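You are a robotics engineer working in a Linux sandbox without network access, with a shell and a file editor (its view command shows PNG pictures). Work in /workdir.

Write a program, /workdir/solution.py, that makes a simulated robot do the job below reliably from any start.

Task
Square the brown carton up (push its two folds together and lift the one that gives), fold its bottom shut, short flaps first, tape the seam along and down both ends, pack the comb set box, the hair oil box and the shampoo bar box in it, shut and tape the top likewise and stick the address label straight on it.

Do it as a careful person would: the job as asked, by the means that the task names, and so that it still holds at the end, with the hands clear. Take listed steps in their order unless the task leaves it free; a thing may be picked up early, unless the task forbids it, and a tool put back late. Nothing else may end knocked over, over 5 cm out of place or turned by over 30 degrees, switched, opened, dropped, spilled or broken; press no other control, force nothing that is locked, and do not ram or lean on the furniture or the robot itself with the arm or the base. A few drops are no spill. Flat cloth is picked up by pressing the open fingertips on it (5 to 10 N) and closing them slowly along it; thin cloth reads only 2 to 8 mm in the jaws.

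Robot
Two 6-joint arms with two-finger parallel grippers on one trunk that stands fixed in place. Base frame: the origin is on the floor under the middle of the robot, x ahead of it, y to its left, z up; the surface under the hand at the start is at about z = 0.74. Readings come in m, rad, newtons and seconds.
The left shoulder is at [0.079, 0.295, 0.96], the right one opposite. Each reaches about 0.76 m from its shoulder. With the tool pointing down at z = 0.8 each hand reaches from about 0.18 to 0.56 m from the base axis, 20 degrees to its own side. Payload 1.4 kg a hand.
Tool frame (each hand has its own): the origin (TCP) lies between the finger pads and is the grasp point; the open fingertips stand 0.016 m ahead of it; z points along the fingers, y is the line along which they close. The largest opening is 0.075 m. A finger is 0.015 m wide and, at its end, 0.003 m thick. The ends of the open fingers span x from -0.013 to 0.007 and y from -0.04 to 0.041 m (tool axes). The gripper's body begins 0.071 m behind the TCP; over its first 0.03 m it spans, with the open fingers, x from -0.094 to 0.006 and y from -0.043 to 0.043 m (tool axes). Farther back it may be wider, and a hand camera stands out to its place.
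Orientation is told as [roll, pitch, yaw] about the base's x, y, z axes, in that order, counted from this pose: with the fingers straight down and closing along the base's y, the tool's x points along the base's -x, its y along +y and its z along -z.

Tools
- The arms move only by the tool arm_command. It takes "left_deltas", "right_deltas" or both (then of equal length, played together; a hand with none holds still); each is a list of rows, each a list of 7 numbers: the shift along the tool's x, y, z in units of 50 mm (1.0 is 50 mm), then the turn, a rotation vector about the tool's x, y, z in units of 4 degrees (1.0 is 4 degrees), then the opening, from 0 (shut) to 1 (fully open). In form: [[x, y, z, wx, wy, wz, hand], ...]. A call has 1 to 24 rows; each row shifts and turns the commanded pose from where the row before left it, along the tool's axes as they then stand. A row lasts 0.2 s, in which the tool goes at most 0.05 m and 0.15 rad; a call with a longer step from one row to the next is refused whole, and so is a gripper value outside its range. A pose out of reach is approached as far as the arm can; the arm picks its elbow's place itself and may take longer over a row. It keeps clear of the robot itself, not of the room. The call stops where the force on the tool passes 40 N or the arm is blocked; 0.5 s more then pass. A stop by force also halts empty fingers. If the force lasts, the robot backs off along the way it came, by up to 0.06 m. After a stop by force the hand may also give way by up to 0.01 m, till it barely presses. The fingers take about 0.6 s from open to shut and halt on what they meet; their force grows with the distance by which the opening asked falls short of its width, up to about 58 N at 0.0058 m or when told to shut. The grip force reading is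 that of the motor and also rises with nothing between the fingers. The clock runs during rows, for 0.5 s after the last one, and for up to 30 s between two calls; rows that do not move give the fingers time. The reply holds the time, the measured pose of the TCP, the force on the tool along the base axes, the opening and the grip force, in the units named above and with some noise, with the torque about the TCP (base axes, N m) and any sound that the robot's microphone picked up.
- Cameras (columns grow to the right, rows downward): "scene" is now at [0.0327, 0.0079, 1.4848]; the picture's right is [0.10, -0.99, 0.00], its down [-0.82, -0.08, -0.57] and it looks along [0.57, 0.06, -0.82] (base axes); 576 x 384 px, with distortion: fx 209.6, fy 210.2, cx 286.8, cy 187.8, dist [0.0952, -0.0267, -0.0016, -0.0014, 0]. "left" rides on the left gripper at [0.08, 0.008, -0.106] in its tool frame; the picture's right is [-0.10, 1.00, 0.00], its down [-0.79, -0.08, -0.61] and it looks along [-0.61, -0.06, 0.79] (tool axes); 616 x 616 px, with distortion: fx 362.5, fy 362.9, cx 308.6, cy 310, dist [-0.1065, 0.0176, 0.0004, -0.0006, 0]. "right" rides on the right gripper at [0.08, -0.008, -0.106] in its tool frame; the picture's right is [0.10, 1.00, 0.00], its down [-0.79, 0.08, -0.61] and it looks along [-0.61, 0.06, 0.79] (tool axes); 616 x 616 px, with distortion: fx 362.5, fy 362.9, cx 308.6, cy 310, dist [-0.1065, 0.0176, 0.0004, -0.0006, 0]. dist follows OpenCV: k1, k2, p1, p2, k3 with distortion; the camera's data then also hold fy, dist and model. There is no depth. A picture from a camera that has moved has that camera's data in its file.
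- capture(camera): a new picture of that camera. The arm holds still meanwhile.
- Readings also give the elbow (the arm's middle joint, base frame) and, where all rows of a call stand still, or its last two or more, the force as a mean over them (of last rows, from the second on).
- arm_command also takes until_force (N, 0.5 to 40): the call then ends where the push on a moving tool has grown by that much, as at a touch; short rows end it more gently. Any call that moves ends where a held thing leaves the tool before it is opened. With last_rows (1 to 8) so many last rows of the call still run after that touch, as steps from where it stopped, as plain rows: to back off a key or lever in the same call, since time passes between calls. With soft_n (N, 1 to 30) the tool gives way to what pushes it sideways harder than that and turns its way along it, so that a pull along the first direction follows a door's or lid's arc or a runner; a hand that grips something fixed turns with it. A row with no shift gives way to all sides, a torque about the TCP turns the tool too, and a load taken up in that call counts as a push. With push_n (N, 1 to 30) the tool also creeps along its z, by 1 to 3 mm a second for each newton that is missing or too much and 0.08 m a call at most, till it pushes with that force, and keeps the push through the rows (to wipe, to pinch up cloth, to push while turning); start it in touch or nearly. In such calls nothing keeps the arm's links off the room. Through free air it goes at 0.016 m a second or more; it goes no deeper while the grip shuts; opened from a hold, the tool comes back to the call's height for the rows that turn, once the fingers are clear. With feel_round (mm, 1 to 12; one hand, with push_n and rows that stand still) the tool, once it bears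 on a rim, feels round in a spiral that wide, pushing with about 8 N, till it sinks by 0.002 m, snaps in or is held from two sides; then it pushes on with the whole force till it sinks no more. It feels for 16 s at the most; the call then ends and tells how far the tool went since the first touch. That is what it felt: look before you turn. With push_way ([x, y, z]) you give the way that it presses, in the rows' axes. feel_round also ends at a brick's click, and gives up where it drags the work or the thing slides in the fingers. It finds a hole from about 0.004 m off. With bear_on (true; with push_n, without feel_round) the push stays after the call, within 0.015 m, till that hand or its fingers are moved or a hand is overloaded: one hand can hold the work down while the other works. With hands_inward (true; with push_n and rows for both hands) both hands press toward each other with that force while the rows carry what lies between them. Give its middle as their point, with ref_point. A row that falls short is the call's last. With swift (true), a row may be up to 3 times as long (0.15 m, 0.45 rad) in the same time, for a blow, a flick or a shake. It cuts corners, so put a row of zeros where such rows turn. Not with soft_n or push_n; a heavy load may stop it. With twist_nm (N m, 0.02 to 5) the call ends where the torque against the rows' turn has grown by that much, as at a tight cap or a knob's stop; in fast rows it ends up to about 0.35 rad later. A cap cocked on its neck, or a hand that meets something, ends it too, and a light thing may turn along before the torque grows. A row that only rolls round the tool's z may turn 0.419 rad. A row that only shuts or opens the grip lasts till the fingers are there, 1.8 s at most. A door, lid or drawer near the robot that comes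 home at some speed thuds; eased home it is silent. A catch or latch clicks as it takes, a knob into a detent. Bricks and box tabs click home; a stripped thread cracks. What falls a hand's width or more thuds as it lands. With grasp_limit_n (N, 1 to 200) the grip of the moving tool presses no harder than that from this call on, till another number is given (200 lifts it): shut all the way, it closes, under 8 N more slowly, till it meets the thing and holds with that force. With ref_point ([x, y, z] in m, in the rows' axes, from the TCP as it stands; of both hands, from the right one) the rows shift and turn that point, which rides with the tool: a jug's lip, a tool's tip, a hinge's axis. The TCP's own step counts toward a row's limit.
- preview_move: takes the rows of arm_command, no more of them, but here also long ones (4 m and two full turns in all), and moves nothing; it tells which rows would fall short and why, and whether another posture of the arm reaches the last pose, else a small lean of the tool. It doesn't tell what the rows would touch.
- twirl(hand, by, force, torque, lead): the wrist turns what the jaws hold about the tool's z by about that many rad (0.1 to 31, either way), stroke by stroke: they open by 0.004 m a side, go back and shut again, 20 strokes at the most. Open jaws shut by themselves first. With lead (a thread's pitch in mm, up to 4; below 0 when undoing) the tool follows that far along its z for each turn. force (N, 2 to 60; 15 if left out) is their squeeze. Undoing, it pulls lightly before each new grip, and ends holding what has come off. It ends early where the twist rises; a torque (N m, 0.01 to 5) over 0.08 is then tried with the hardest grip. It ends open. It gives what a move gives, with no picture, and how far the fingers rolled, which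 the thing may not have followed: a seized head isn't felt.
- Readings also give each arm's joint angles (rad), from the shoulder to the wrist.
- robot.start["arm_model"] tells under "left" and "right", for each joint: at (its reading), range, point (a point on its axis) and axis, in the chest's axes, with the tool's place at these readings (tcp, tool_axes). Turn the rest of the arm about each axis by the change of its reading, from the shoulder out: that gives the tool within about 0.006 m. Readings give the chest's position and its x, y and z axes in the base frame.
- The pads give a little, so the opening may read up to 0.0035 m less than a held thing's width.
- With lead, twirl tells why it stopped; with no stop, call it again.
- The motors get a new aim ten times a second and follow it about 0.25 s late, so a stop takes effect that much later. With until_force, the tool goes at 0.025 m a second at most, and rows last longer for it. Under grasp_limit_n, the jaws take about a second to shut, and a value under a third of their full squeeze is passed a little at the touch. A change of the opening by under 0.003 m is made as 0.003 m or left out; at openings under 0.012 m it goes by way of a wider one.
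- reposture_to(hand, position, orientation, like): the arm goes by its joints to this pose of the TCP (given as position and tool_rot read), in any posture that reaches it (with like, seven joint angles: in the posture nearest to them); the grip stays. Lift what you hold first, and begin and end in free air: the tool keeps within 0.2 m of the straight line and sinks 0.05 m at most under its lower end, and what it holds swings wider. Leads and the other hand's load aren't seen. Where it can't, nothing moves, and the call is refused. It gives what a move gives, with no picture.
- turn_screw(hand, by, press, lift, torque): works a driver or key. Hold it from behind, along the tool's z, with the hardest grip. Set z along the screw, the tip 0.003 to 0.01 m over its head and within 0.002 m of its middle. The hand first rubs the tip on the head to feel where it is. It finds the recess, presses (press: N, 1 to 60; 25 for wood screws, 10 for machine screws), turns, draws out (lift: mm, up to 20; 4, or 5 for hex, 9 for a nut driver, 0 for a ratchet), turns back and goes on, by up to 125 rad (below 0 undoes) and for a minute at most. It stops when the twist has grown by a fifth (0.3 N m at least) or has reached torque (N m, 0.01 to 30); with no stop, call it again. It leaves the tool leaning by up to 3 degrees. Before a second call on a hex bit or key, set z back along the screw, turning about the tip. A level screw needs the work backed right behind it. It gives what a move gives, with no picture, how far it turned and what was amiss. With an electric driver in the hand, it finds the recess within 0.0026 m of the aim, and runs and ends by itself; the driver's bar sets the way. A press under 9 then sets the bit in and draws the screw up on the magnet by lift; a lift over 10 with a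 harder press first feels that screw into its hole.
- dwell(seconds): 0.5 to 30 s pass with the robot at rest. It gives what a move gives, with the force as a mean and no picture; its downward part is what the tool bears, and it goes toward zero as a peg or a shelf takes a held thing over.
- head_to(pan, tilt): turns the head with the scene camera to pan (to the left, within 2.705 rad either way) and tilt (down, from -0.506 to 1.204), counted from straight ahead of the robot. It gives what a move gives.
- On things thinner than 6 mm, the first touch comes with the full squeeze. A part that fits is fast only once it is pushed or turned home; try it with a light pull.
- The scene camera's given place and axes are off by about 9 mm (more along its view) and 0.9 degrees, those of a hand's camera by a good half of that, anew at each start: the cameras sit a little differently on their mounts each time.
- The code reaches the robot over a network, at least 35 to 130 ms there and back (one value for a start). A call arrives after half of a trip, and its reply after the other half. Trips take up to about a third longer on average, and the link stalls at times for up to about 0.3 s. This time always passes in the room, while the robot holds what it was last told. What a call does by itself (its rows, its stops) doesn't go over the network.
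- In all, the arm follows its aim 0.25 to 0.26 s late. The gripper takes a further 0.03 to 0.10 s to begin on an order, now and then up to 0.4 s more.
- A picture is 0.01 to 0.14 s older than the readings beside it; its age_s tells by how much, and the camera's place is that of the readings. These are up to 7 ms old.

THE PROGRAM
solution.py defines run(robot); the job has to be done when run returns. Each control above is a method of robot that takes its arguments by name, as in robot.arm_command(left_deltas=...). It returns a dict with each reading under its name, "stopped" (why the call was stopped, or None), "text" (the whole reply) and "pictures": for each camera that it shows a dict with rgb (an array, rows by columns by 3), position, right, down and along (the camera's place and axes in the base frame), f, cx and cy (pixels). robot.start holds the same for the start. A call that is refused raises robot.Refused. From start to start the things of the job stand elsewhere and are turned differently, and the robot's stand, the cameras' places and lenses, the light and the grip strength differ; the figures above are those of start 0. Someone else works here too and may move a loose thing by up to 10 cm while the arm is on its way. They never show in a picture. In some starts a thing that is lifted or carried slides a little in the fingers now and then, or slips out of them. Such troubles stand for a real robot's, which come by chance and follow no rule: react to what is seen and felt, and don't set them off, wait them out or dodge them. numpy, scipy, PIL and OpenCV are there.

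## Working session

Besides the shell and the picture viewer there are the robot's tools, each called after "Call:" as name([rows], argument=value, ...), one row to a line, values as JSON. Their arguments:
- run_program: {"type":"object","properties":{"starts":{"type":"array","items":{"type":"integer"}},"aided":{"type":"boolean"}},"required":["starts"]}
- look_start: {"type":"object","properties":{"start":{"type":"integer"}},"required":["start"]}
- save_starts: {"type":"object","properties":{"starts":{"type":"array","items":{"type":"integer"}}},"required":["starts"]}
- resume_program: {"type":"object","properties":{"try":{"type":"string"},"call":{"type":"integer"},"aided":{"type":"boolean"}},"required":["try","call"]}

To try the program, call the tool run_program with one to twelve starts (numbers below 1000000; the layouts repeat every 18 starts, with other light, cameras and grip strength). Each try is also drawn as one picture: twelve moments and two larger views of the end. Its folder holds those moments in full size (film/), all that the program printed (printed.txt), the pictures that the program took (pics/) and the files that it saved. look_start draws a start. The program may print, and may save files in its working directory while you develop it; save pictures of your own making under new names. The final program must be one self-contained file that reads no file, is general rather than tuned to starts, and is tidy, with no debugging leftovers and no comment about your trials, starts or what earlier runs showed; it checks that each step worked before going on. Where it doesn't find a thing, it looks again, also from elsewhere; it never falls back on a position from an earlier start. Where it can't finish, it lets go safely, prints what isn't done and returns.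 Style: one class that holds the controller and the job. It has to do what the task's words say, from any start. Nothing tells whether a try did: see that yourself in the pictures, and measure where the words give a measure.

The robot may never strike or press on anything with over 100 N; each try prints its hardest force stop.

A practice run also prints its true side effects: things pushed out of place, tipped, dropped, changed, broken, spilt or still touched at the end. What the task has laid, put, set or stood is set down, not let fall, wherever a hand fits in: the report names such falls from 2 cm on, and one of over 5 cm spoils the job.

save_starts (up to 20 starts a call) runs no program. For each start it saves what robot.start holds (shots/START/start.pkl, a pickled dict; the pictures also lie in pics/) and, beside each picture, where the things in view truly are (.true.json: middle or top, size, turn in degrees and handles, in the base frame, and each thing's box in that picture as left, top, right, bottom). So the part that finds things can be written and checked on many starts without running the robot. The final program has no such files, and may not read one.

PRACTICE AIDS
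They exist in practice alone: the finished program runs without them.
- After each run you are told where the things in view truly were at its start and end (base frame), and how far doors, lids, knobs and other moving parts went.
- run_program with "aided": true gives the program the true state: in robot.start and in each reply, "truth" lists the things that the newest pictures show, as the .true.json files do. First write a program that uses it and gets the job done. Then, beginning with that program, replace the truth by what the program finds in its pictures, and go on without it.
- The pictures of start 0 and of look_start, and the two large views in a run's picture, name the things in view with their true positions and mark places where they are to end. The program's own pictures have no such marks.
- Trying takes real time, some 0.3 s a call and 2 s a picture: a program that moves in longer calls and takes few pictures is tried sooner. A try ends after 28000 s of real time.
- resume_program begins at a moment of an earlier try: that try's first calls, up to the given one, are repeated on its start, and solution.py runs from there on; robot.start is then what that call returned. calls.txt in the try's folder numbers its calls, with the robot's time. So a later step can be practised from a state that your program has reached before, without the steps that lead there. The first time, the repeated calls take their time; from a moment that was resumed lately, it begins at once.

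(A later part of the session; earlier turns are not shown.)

```bash
cd /workdir && ls && wc -l src/*.py
```

```text
b.sh
build.sh
dev.py
exp
final.sh
l.sh
lib.py
log.txt
old
p.sh
pics
runs
shots
solution.py
src
start0
steps.py
tmp
v.sh
   259 src/00_head.py
   248 src/10_motion.py
    74 src/15_travel.py
   126 src/20_calib.py
   263 src/25_things.py
    65 src/30_survey.py
   136 src/35_look.py
   131 src/38_plan.py
   179 src/40_square.py
    82 src/45_flaps.py
   175 src/50_tape.py
   140 src/55_pack.py
   231 src/60_job.py
     4 src/90_run.py
  2113 total
```

```bash
cd /workdir && cat src/00_head.py src/10_motion.py src/15_travel.py
```

```text
"""Square up, fold, tape, pack and label a brown carton with two arms.

The robot first calibrates its arms and cameras against each other. It knows each thing as a set of boxes, whose
outline it fits to the pictures. Every step is rehearsed on that model, to choose where and how it can be done.
"""
import contextlib
import copy
import functools
import itertools
import re

import cv2
import numpy as np
from scipy.ndimage import binary_dilation, binary_fill_holes
from scipy.sparse import coo_matrix
from scipy.sparse.csgraph import connected_components
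from scipy.spatial.transform import Rotation

X, Y, Z = np.eye(3)
CORNERS = np.array(list(itertools.product((-0.5, 0.5), repeat=3)))
TABLE = 0.74
MAP, CELL = ((-0.15, 1.0), (-0.85, 0.85)), 0.004

# The robot.
HANDS = ("left", "right")
CAMERAS = HANDS + ("scene",)
SIDE = {"left": 1.0, "right": -1.0}
TOOL_DOWN = np.diag([-1.0, 1.0, -1.0])
FULL_OPENING = 0.075
TIP = np.array([-0.002, 0.0, 0.016])
JOINT_LOW = np.array([-2.583, -1.536, 0.035, -1.536, 0.035, -2.059])
JOINT_HIGH = np.array([3.019, 2.059, 3.054, 1.536, 3.107, 2.059])
JOINT_FLEX = np.array([0, 0.0012, 0, 0.0075, 0.016, 0.016])
JOINT_STIFFNESS = np.array([80.0, 80.0, 80.0, 10.0, 10.0, 10.0])
JOINT_FRICTION = np.array([0.004, 0.010, 0.010, 0.007, 0.007, 0.006])
TRUNK = ((-.07, 0, .828), (.46, .86, .076))

# Balls (x, y, z, radius) that fill the arm: a finger, from its pad; the hand, in the tool's frame; the wrist motor.
FINGER_BALLS = np.array([(-.002, .003, .011, .005), (-.008, .007, -.008, .008), (-.030, .007, -.016, .007),
                         (-.006, .011, -.032, .012), (-.055, .012, -.038, .011), (-.005, .014, -.058, .015),
                         (-.045, .014, -.060, .016), (-.080, .014, -.060, .016)])
HAND_BALLS = np.array([(-.062, 0, -.104, .038), (-.026, 0, -.104, .038), (-.044, 0, -.125, .036),
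                       (-.044, 0, -.170, .034), (.035, 0, -.122, .012), (.083, 0, -.118, .021)])
WRIST_BALLS = np.array([(.045, 0, .031), (.080, 0, .033), (.050, .045, .032)])

# How far the true robot may differ from its readings: joint offsets, arm base, camera shift and camera turn.
ARM_SPREAD = [0.01, 0.012, 0.015, 0.04, 0.03, 0.04] + [0.015] * 3 + [0.004, 0.004, 0.008] + [0.006] * 3
ERROR_SPREAD = np.array(ARM_SPREAD * 2 + [0.007, 0.007, 0.012] + [0.01] * 3)

# Joint angles (degrees, the same for both arms) that show the table from all sides, high above the things on it.
REST = (0, -17, 103, 79, 90, 0)
SURVEY = ((12, -36, 154, 27, 67, 59), (-13, -39, 124, 66, 40, 66), (14, 2, 118, 36, 86, 109),
          (30, -13, 88, 72, 75, 79), (23, 24, 95, 54, 87, 64), (42, -8, 117, 60, 106, 30),
          (25, 25, 88, 62, 88, 1), (39, -6, 146, -12, 101, -86), (6, 11, 108, 44, 76, -60),
          (22, 25, 87, 64, 89, -87), (17, 13, 86, 51, 77, -90), (20, -24, 97, 72, 95, -67))

# Places of the left wrist (the right one's are mirrored) from which the hands watch the work.
LOOKOUTS = ((0.22, 0.32, 1.2), (0.33, 0.22, 1.27), (0.30, 0.36, 1.12))

# Colours as (log red/green, log blue/green), counted from the table's.
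COLOURS = {"table": [(0, 0)], "grey": [(-.05, .17)], "brown": [(.165, -.16)], "pink": [(.2, .21)],
           "orange": [(.29, -.42), (.37, -.7), (.42, -1.0)], "yellow": [(.12, -.55), (.19, -.9), (.26, -1.3)],
           "teal": [(-.35, .15), (-.8, .17)], "red": [(.7, .05), (1.1, .03)]}
LOOKS = {"carton": ("brown",), "comb set box": ("teal",), "hair oil box": ("orange",), "shampoo bar box": ("pink",),
         "label": ("white",), "gun": ("red", "pink")}

# The things. The carton's length lies along its seam; its flaps count near, left, far, right.
LENGTH, WIDTH, HEIGHT, FLAP, BOARD = 0.240, 0.170, 0.101, 0.0845, 0.004
ANGLES = {"corner": 6, "near": 7, "left": 8, "far": 9, "right": 10}
BOXES = {"comb set box": (.048, .150, .026), "hair oil box": (.042, .125, .040), "shampoo bar box": (.054, .078, .032)}
LABEL = (.114, .076, .001)
FEEDER = ((.026, 0, -.0378), (.118, .120, .0745))
HUB, ROLLER, HANDLE, GRIP = np.array([(.039, .009, .0555), (.142, -.053, .029), (-.085, -.018, .0325), (-.06, -.018, .022)])
GUN_BALLS = np.array([(x, y, z, .013) for x, y in ((.142, -.053), (.125, -.03)) for z in (.012, .042)]
                     + [(.038 + .03 * np.cos(a), .008 + .03 * np.sin(a), .027, .028) for a in np.arange(6) * np.pi / 3]
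                     + [(x, -.018, .029, .016) for x in (-.05, -.08, -.11, -.14)])
ON_TABLE = np.array([.01, .01, 0, 0, 0, 5])
LEAFLET = (.420, .285, 18)
GUN_WEIGHT, GUN_CENTRE, GUN_HEIGHT = 4.2, np.array([.03, -.005, .027]), 0.057

# The job. A crease springs back to a part of the angle at which it was held; boxes go to the far wall (1), the near
# wall (-1) or between the two; the fingertips reach so deep below a box's top.
SPRING, CLAMP, TAPING_GRIP = 0.675, 5.0, (180, -15)
WALL = {"comb set box": 1, "hair oil box": -1, "shampoo bar box": 0}
DEPTH = {"comb set box": 0.017, "hair oil box": 0.017, "shampoo bar box": 0.012}
MOST_STRAIN, TRIES = 8.0, 5
STANDING = ("upside down", "upright")
STATIONS = {"squaring": (0.47, -0.04, 0), "upside down": (0.42, -0.06, 12),
            "taping": (0.415, -0.075, 48), "turning": (0.41, -0.05, 5), "packing": (0.42, -0.04, 5),
            "upright": (0.45, -0.135, 6), "gun": (0.38, -0.53, 45), "flipping": (0.38, -0.45, 0)}
CHANGING = ("aim", "opening", "push", "load", "carried", "working_point", "held", "grasp", "things", "stance", "touched",
            "gun_home")


def unit(v):
    v = np.asarray(v, float)
    return v / np.linalg.norm(v)


def rot(axis, degrees):
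    return cv2.Rodrigues(unit(axis) * np.radians(degrees))[0]


def pose(position=(0, 0, 0), rotation=np.eye(3)):
    frame = np.eye(4)
    frame[:3, :3] = rotation
    frame[:3, 3] = position
    return frame


def on_table(x, y, yaw):
    return pose((x, y, TABLE), rot(Z, yaw))


def yaw_of(frame):
    return np.degrees(np.arctan2(frame[1, 0], frame[0, 0]))


def wrapped(degrees, period=360):
    return (degrees + period / 2) % period - period / 2


def inverse(frame):
    return pose(-frame[:3, :3].T @ frame[:3, 3], frame[:3, :3].T)


def apply(frame, points):
    return np.asarray(points, float) @ frame[:3, :3].T + frame[:3, 3]


def shifted(frame, shift):
    return pose(frame[:3, 3] + np.asarray(shift, float), frame[:3, :3])


def turn_between(a, b):
    """Rotation vector, in the axes of frame a, that turns it into frame b."""
    return Rotation.from_matrix(a[:3, :3].T @ b[:3, :3]).as_rotvec()


def blend(a, b, t):
    return pose(a[:3, 3] + t * (b[:3, 3] - a[:3, 3]), a[:3, :3] @ cv2.Rodrigues(turn_between(a, b) * t)[0])


def tool_axes(fingers, camera_side):
    """Tool rotation with z along `fingers` and x (the camera's side) towards `camera_side`."""
    z = unit(fingers)
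    x = unit(np.asarray(camera_side, float) - z * np.dot(z, camera_side))
    return np.column_stack([x, np.cross(z, x), z])


def down(yaw=0.0, lean=0.0):
    """Fingers down, turned by yaw, their tips leaning away from the camera's side by lean (degrees)."""
    return rot(Z, yaw) @ rot(Y, -lean) @ TOOL_DOWN


def tip_at(point, rotation):
    """Tool pose that puts the fingertips at a point."""
    return pose(np.asarray(point, float) - rotation @ TIP, rotation)


def touch(frame, point, rotation, force=(0, 0, 0), finger=0):
    """Waypoint with the fingertips at a point of a frame, exerting a force; finger ±1 means one open finger's tip."""
    return frame @ tip_at(point, rotation) @ pose(-0.0385 * finger * Y), frame[:3, :3] @ force


def solids(boxes):
    """Frames and sizes of a list of boxes, as two arrays."""
    return np.array([b[0] for b in boxes]).reshape(-1, 4, 4), np.array([b[1] for b in boxes], float).reshape(-1, 3)


def distances(points, frames, sizes):
    """Distance of each point from each box (negative inside)."""
    beyond = np.abs(np.einsum("mji,nmj->nmi", frames[:, :3, :3], points[:, None] - frames[:, :3, 3])) - sizes / 2
    return np.linalg.norm(np.maximum(beyond, 0), axis=2) + np.minimum(beyond.max(axis=2), 0)


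def first_hit(origin, lines, frames, sizes):
    """How far each line runs from its origin before it meets one of the boxes."""
    start = np.einsum("mji,...mj->...mi", frames[:, :3, :3], origin[..., None, :] - frames[:, :3, 3])
    along = (lines @ frames[:, :3, :3]).transpose(1, 0, 2) + 1e-12
    a, b = (-sizes / 2 - start) / along, (sizes / 2 - start) / along
    enter, leave = np.minimum(a, b).max(2), np.maximum(a, b).min(2)
    return np.where((enter <= leave) & (enter > 0), enter, np.inf).min(1, initial=np.inf)


def edge_points(sizes, step):
    """Points along the edges of boxes: the box of each, its place in that box and the edge's direction."""
    found = []
    for index, size in enumerate(sizes):
        for axis in np.flatnonzero(size > 0.008):
            count = int(size[axis] / step) + 1
            grid = [(np.arange(count) + 0.5) / count - 0.5 if i == axis else (-0.5, 0.5) for i in range(3)]
            found += [(index, *(size * p), axis) for p in itertools.product(*grid)]
    found = np.array(found)
    return found[:, 0].astype(int), found[:, 1:4], np.eye(3)[found[:, 4].astype(int)]


def placed(frames, points):
    """Each point moved by its own frame."""
    return np.einsum("nij,nj->ni", frames[:, :3, :3], points) + frames[:, :3, 3]


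def newton_step(residuals, x, nudge=1e-4):
    """One Gauss-Newton step towards the least squares of a function."""
    here = residuals(x)
    slopes = np.column_stack([(residuals(x + nudge * e) - here) / nudge for e in np.eye(len(x))])
    return -np.linalg.solve(slopes.T @ slopes, slopes.T @ here)


def minimise(cost, start, low, high, enough=-np.inf, finest=0.03):
    """Pattern search within bounds; cost(x, best) may give up as soon as it is past the best so far."""
    chance, x, best, stride = np.random.default_rng(0), start, cost(start, np.inf), 0.32
    while stride > finest and best > enough:
        before, axes = best, np.eye(len(x))
        for way in np.vstack([axes, -axes, chance.normal(size=(2 * len(x), len(x))) / 2]):
            trial = np.clip(x + stride * (high - low) * way, low, high)
            value = cost(trial, best) if best > enough and np.any(trial != x) else best
            if value < best:
                x, best = trial, value
        if before - best < 0.02 * abs(before) + 0.01:
            stride /= 2
    return x, best


class Failed(Exception):
    """A step of the job could not be done."""


class CartonPacker:
    def __init__(self, robot):
        self.robot = robot
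        self.state = robot.start
        self.chest = np.array(self.state["chest position"], float)
        self.command = {h: self.reading(h) for h in HANDS}
        self.aim = dict(self.command)
        self.opening = {h: self.width(h) for h in HANDS}
        self.push = {h: np.zeros(3) for h in HANDS}
        self.drag = {h: np.zeros(6) for h in HANDS}
        self.errors = self.split_errors(np.zeros(len(ERROR_SPREAD)))
        self.mount = {h: inverse(self.command[h]) @ self.given_frame(self.state["pictures"][h]) for h in HANDS}
        self.table_colour = {}
        self.working_point = {h: TIP for h in HANDS}
        self.load = {h: (0.0, TIP) for h in HANDS}
        self.carried = {h: np.zeros((0, 4)) for h in HANDS}
        self.things = {}
        self.colours = dict(LOOKS)
        self.fixtures = {}
        self.table_corner = None
        self.stance = "lying"
        self.held = {h: None for h in HANDS}
        self.grasp = {h: np.eye(4) for h in HANDS}
        self.gun_home = None
        self.sounds, self.lost = "", None
        self.creased = set()
        self.last_seen = {}
        self.leeway, self.astray = 0.012, set()
        self.touched = ()
        self.rehearsing = False
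        self.strains, self.tolerated = {}, np.inf

    # ------------------------------------------------------------------ kinematics

    def reading(self, hand):
        turn = Rotation.from_euler("xyz", self.state[hand + "_tool_rot"]).as_matrix()
        return pose(self.state[hand + "_position"], turn @ TOOL_DOWN)

    def force(self, hand):
        return np.array(self.state[hand + "_contact_force"], float)

    def width(self, hand):
        return self.state[hand + "_gripper_width"]

    def links(self, hand, q):
        """Tool pose for joint angles, with a point and the axis of every joint."""
        side = SIDE[hand]
        offsets = ((0.06, 0.3 * side, 0), (0.02, 0, 0), (0, 0, 0.264), (-0.06, 0, 0.245), (0, 0, -0.074), (0, 0, 0))
        local_axes = (-side * Z, Y, Y, Y, side * X, side * Z)
        point, turn, points, axes = self.chest, np.eye(3), [], []
        for offset, axis, angle in zip(offsets, local_axes, q - (0, 0, 0, np.pi, np.pi / 2, 0)):
            point = point + turn @ offset
            points.append(point)
            axes.append(turn @ axis)
            turn = turn @ cv2.Rodrigues(axis * angle)[0]
        turn = turn @ TOOL_DOWN
        return pose(point + turn @ (0.044, 0, 0.1663), turn), np.array(points), np.array(axes)

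    def joints_for(self, hand, frame):
        """Joint angles for a tool pose and their least distance from a limit (negative: out of reach)."""
        side = SIDE[hand]
        wrist = apply(frame, (-0.044, 0, -0.1663)) - self.chest - (0.06, 0.3 * side, 0)
        azimuth = np.arctan2(wrist[1], wrist[0])
        c, s = np.cos(azimuth), np.sin(azimuth)
        m = np.array([[c, s, 0], [-s, c, 0], [0, 0, 1]]) @ frame[:3, :3] @ TOOL_DOWN
        pitch = np.pi + np.arctan2(m[0, 2], m[2, 2])
        if pitch > 1.7 * np.pi:
            pitch -= 2 * np.pi
        sway = -np.arcsin(np.clip(m[1, 2], -1, 1))
        roll = np.arctan2(m[1, 0], m[1, 1])
        out = np.hypot(wrist[0], wrist[1]) - 0.02 - 0.074 * np.sin(pitch)
        up = wrist[2] - 0.074 * np.cos(pitch)
        upper, fore = 0.264, np.hypot(0.245, 0.06)
        cosine = (out ** 2 + up ** 2 - upper ** 2 - fore ** 2) / (2 * upper * fore)
        bend = np.arccos(np.clip(cosine, -1, 1))
        shoulder = np.arctan2(out, up) - np.arctan2(fore * np.sin(bend), upper + fore * np.cos(bend))
        elbow = bend + np.arctan2(0.06, 0.245)
        q = np.array([-side * azimuth, shoulder, elbow, pitch - shoulder - elbow, np.pi / 2 + side * sway, side * roll])
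        margin = min(np.min(q - JOINT_LOW), np.min(JOINT_HIGH - q), 4 * (0.985 - cosine))
        return q, margin

    def torques(self, hand, q, *loads):
        """Joint torques from forces, each given with its point of attack in the tool's frame."""
        frame, points, axes = self.links(hand, q)
        return np.sum(axes * sum(np.cross(apply(frame, at) - points, force) for force, at in loads), axis=1)

    def sag(self, hand, q):
        """How far the weight of the hand and its load bends each joint beyond its reading."""
        weight, centre = self.load[hand]
        return JOINT_FLEX * self.torques(hand, q, (-11.0 * Z, (-0.04, 0, -0.13)), (-weight * Z, centre))

    def true_pose(self, hand, q, errors=None):
        errors = self.errors[hand] if errors is None else errors
        return shifted(self.links(hand, q + errors[:6] + self.sag(hand, q))[0], errors[6:9])

    def motor_angles(self, hand, frame):
        """Joint readings at which the tool truly has this pose."""
        q = self.joints_for(hand, shifted(frame, -self.errors[hand][6:9]))[0]
        return q - self.errors[hand][:6] - self.sag(hand, q)

    def tool(self, hand):
        return self.true_pose(hand, self.joints_for(hand, self.reading(hand))[0])

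    def reach(self, hand, frames):
        """The least margin to the joints' limits over these tool poses."""
        worst = np.inf
        for frame in frames:
            q, margin = self.joints_for(hand, shifted(frame, -self.errors[hand][6:9]))
            q = q - self.errors[hand][:6]
            worst = min(worst, margin, np.min(q - JOINT_LOW), np.min(JOINT_HIGH - q))
        return worst

    def balls(self, hand, frame, opening, loaded=True):
        """Centres and radii of balls that fill an arm, from the fingertips to the upper arm."""
        q = self.joints_for(hand, frame)[0]
        _, points, axes = self.links(hand, q)
        finger = FINGER_BALLS + (0, max(opening, self.size(self.held[hand])[0]) / 2, 0, 0)
        on_tool = np.vstack([finger, finger * (1, -1, 1, 1), HAND_BALLS] + [self.carried[hand]] * loaded)
        shoulder, elbow, fore, wrist = points[1:5]
        motor = wrist + np.outer(WRIST_BALLS[:, 0], SIDE[hand] * axes[4]) + np.outer(WRIST_BALLS[:, 1], unit(fore - wrist))
        arm = np.vstack([np.linspace(fore, elbow, 6), np.linspace(elbow, shoulder, 6)[1:4]])
        radii = np.r_[on_tool[:, 3], WRIST_BALLS[:, 2], .042, .032, .03, .032, .04, .045, .04, .04, .04]
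        return np.vstack([apply(frame, on_tool[:, :3]), motor, arm]), radii

    def body_gap(self, hand, frame, arm):
        """Spare room between an arm's balls and the trunk, the head's column and the arm's own foot.

        The robot also minds that room itself, at the pose that it takes itself to have.
        """
        def gap(centres, radii):
            trunk = distances(centres, *solids([(pose(TRUNK[0]), TRUNK[1])]))[:, 0]
            column = np.hypot(centres[:, 0] + 0.04, centres[:, 1]) - 0.025
            from_foot = centres - (0.06, 0.3 * SIDE[hand], 0.965)
            foot = np.linalg.norm(np.c_[from_foot[:, :2], np.maximum(from_foot[:, 2], 0)], axis=1) - 0.055
            return np.min((np.minimum.reduce([trunk, column, foot]) - radii)[:-8])

        if gap(*arm) > 0.06:
            return gap(*arm) - self.leeway
        centres, radii = self.balls(hand, self.commanded(hand, frame), self.opening[hand], False)
        return min(gap(*arm), gap(centres, radii + self.leeway - 0.009 * (np.arange(len(radii)) < 2 * len(FINGER_BALLS))))

    @staticmethod
    def gap_between(one, other):
        return np.min(np.linalg.norm(one[0][:, None] - other[0], axis=2) - one[1][:, None] - other[1])

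    # ------------------------------------------------------------------ motion

    def call(self, name, **arguments):
        if self.rehearsing:
            return self.state
        try:
            reply = getattr(self.robot, name)(**arguments)
        except self.robot.Refused as refusal:
            raise Failed(f"the robot refused a call ({refusal})") from None
        self.sounds += "".join(line for line in reply["text"].splitlines() if line.startswith("heard"))
        if "time_s" in reply:
            self.state = reply
        return reply

    def check(self, condition, complaint):
        if not (condition or self.rehearsing):
            raise Failed(complaint)

    def wait(self, seconds):
        self.call("dwell", seconds=seconds)

    def grip(self, hand, opening, force=200):
        """Work the fingers alone, and wait till they are there."""
        self.opening[hand] = opening
        self.send({hand + "_deltas": [[0] * 6 + [opening / FULL_OPENING]], "grasp_limit_n": force})

    def both(self, path, speed=1.0):
        """Move both hands, each along the path that a function gives for its side."""
        self.move(path(SIDE["left"]), path(SIDE["right"]), speed)

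    def move(self, left=None, right=None, speed=1.0):
        """Lead the hands through waypoints.

        A waypoint is a tool pose, an opening (m), a force for the fingertips to exert (N), or a tuple of these.
        """
        paths = {h: p if isinstance(p, list) else [p] for h, p in zip(HANDS, (left, right)) if p is not None}
        rows = {h: [] for h in paths}
        at = {h: (self.opening[h], self.push[h], self.aim[h]) for h in paths}
        for i in range(max(map(len, paths.values()))):
            goals, count = {h: list(at[h]) for h in paths}, 1
            for h, path in paths.items():
                entry = path[min(i, len(path) - 1)]
                for part in entry if isinstance(entry, tuple) else (entry,):
                    goals[h][np.ndim(part)] = part
                size = max(np.linalg.norm(goals[h][2][:3, 3] - at[h][2][:3, 3]) / 0.035,
                           np.linalg.norm(turn_between(at[h][2], goals[h][2])) / 0.11)
                size += np.linalg.norm(goals[h][1] - at[h][1]) / 6
                count = max(count, int(np.ceil(size / (2.5 if self.rehearsing else speed) - 1e-6)))
            for h in paths:
                for t in np.arange(1, count + 1) / count:
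                    rows[h].append((goals[h][0], at[h][1] + t * (goals[h][1] - at[h][1]), blend(at[h][2], goals[h][2], t)))
            at = goals
        (self.judge if self.rehearsing else self.play)(rows)

    def play(self, rows):
        """Send rows of (opening, force, pose)."""
        for first in range(0, len(next(iter(rows.values()))), 24):
            deltas, sent = {h + "_deltas": [] for h in rows}, {h: [] for h in rows}
            for h, listed in rows.items():
                before = self.motor_angles(h, self.aim[h])
                for self.opening[h], self.push[h], self.aim[h] in listed[first:first + 24]:
                    q = self.motor_angles(h, self.aim[h])
                    self.drag[h] = np.clip(self.drag[h] + 2 * (q - before), -JOINT_FRICTION, JOINT_FRICTION)
                    deltas[h + "_deltas"].append(self.row(h, q))
                    sent[h].append((self.opening[h], self.push[h], self.command[h]))
                    before = q
            self.send(deltas, sent)

    def send(self, deltas, sent=None):
        """Make a call of rows. Where it is cut short, work out from what was sent how the robot is now commanded."""
        reply = self.call("arm_command", **deltas)
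        why = reply["stopped"] or "".join(re.findall(".*out of reach.*", reply["text"]))
        if not why:
            return
        row = re.search(r"row (\d+)", why)
        for h in sent if sent and row else ():
            self.opening[h], self.push[h], self.command[h] = sent[h][min(int(row[1]), len(sent[h])) - 1]
        for h in HANDS:
            if reply["stopped"]:
                self.command[h], self.push[h], self.astray = self.reading(h), np.zeros(3), set()
            elif f"{h} hand" in why:
                self.command[h] = self.links(h, self.pushing(h, self.joints_for(h, self.reading(h))[0]))[0]
                self.astray.add(h)
            if reply["stopped"] or h + "_deltas" in deltas:
                self.aim[h], self.drag[h] = self.tool(h), np.zeros(6)
        self.leeway += 0.002 * ("would meet" in why)
        raise Failed(f"the arms were stopped ({why.split(';')[0]})")

    def pushing(self, hand, q):
        """The joint angles to command, for the soft joints to bear the load and exert the force at these."""
        weight, centre = self.load[hand]
        return q + self.torques(hand, q, (self.push[hand], self.working_point[hand]), (weight * Z, centre)) / JOINT_STIFFNESS

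    def row(self, hand, q):
        """The row that commands these joint readings, with allowance for friction and for the force to exert."""
        q = self.pushing(hand, q) + self.drag[hand]
        frame = self.links(hand, np.clip(q, JOINT_LOW + 0.002, JOINT_HIGH - 0.002))[0]
        shift = apply(inverse(self.command[hand]), frame[:3, 3])
        turn = turn_between(self.command[hand], frame)
        part = 1 / max(1.0, np.linalg.norm(shift) / 0.049, np.linalg.norm(turn) / 0.148)
        self.command[hand] = blend(self.command[hand], frame, part)
        opening = np.clip(self.opening[hand] / FULL_OPENING, 0, 1)
        return [float(v) for v in (*(part * shift / 0.05), *(part * np.degrees(turn) / 4), opening)]

    def commanded(self, hand, frame):
        """The pose that the robot takes itself to be told, for the tool to have this one."""
        return self.links(hand, self.pushing(hand, self.motor_angles(hand, frame)))[0]

    def follow(self, hand, path, slack, complaint, speed=1.0):
        """Lead a hand through waypoints, as long as it keeps up with them."""
        for waypoint in path:
            self.move(**{hand: waypoint}, speed=speed)
            self.check(np.linalg.norm(self.miss(hand)) < slack, complaint)

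    def miss(self, hand):
        """Where the working point is, counted from where it is meant to be."""
        if self.rehearsing:
            return np.zeros(3)
        return apply(self.tool(hand), self.working_point[hand]) - apply(self.aim[hand], self.working_point[hand])

    def settle(self, *hands, tolerance=0.0012):
        """In free air, take up what the joints' friction has left of the last motion."""
        for _ in range(4):
            off = [h for h in hands if np.linalg.norm(self.miss(h)) > tolerance]
            if not off:
                return
            deltas = {}
            for h in off:
                wanted = self.motor_angles(h, self.aim[h])
                lag = wanted - self.joints_for(h, self.reading(h))[0]
                self.drag[h] = np.clip(self.drag[h] + lag, -JOINT_FRICTION - 0.03, JOINT_FRICTION + 0.03)
                deltas[h + "_deltas"] = [self.row(h, wanted)]
            self.send(deltas)


    # ------------------------------------------------------------------ ways through free air

    def by_joints(self, hand, start, end):
        """Tool poses on the way that turns every joint evenly, from one set of angles to another."""
        count = int(np.abs(start - end).max() / 0.095) + 1
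        return (self.true_pose(hand, start + (end - start) * t) for t in np.arange(1, count + 1) / count)

    def way(self, hand, goal, opening):
        """Joint angles that lead to a goal clear of everything known, or None. A tree of ways grows from each end."""
        other, boxes, ends = HANDS[hand == "left"], self.surroundings(), (self.aim[hand], goal)
        other = self.balls(other, self.aim[other], self.opening[other])

        def gaps(frame):
            centres, radii = self.balls(hand, frame, opening)
            return np.r_[self.gap_between((centres, radii), other) - self.leeway, self.body_gap(hand, frame, (centres, radii)),
                         np.min(distances(centres, *boxes) - radii[:, None], axis=0)]

        def clear(frame):
            needed = [gap + 0.1 * max(0.02, np.linalg.norm(frame[:3, 3] - end[:3, 3])) - 0.005 for gap, end in zip(tight, ends)]
            return np.all(gaps(frame) > np.minimum(np.minimum(*needed), 0.022))

        def free(start, end):
            return all(map(clear, self.by_joints(hand, start, end)))

        tight, chance = [gaps(end) for end in ends], np.random.default_rng(0)
        trees = [[[self.motor_angles(hand, end)]] for end in ends]
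        for i in range(2500):
            branch = trees[i % 2][chance.integers(len(trees[i % 2]))]
            if i:
                stride = chance.choice((0.04, 0.1, 0.25))
                frame = self.true_pose(hand, branch[-1] + chance.normal(size=6) * stride * chance.integers(2))
                frame = shifted(frame, (chance.normal(size=3) + 0.7 * Z) * stride / 4)
                q = self.motor_angles(hand, frame)
                if self.reach(hand, [frame]) < 0.04 or not free(branch[-1], q):
                    continue
                branch = branch + [q]
                trees[i % 2].append(branch)
            facing = min(trees[1 - i % 2], key=lambda b: np.linalg.norm(b[-1] - branch[-1]))
            if free(branch[-1], facing[-1]):
                stops = (branch + facing[::-1])[::-1 if i % 2 else 1]
                for k in range(len(stops) - 2, 0, -1):
                    if free(stops[k - 1], stops[k + 1]):
                        del stops[k]
                return stops
        return None

    def travel(self, hand, goal, opening=None):
        """Go to a pose through free air, with a short halt at each bend of the way."""
        opening = self.opening[hand] if opening is None else opening
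        if self.rehearsing:
            return self.judge({hand: [(opening, 0 * Z, goal)]})
        for tries_left in (2, 1, 0):
            narrow = min(opening, self.opening[hand])
            stops = self.way(hand, goal, narrow)
            self.check(stops, f"the {hand} arm finds no free way")
            legs = [list(self.by_joints(hand, start, end)) for start, end in zip(stops, stops[1:])]
            path = [frame for leg in legs for frame in leg + leg[-1:]][:-2]
            try:
                return self.move(**{hand: [(frame, narrow, 0 * Z) for frame in path] + [(goal, opening, 0 * Z)]}, speed=1.25)
            except Failed:
                if self.state["stopped"] or not tries_left:
                    raise

    def regain_command(self, hand):
        """A pose out of reach leaves the robot with a command that is not known; tell it the present one outright."""
        frame = self.command[hand]
        lag = self.joints_for(hand, frame)[0] - self.pushing(hand, self.joints_for(hand, self.reading(hand))[0])
        if hand not in self.astray and np.abs(lag).max() < 0.045:
            return
        with contextlib.suppress(Failed):
            self.call("reposture_to", hand=hand, position=frame[:3, 3].tolist(), like=self.state[hand + "_joint angles"],
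                      orientation=Rotation.from_matrix(frame[:3, :3] @ TOOL_DOWN).as_euler("xyz").tolist())
            self.astray.discard(hand)
```

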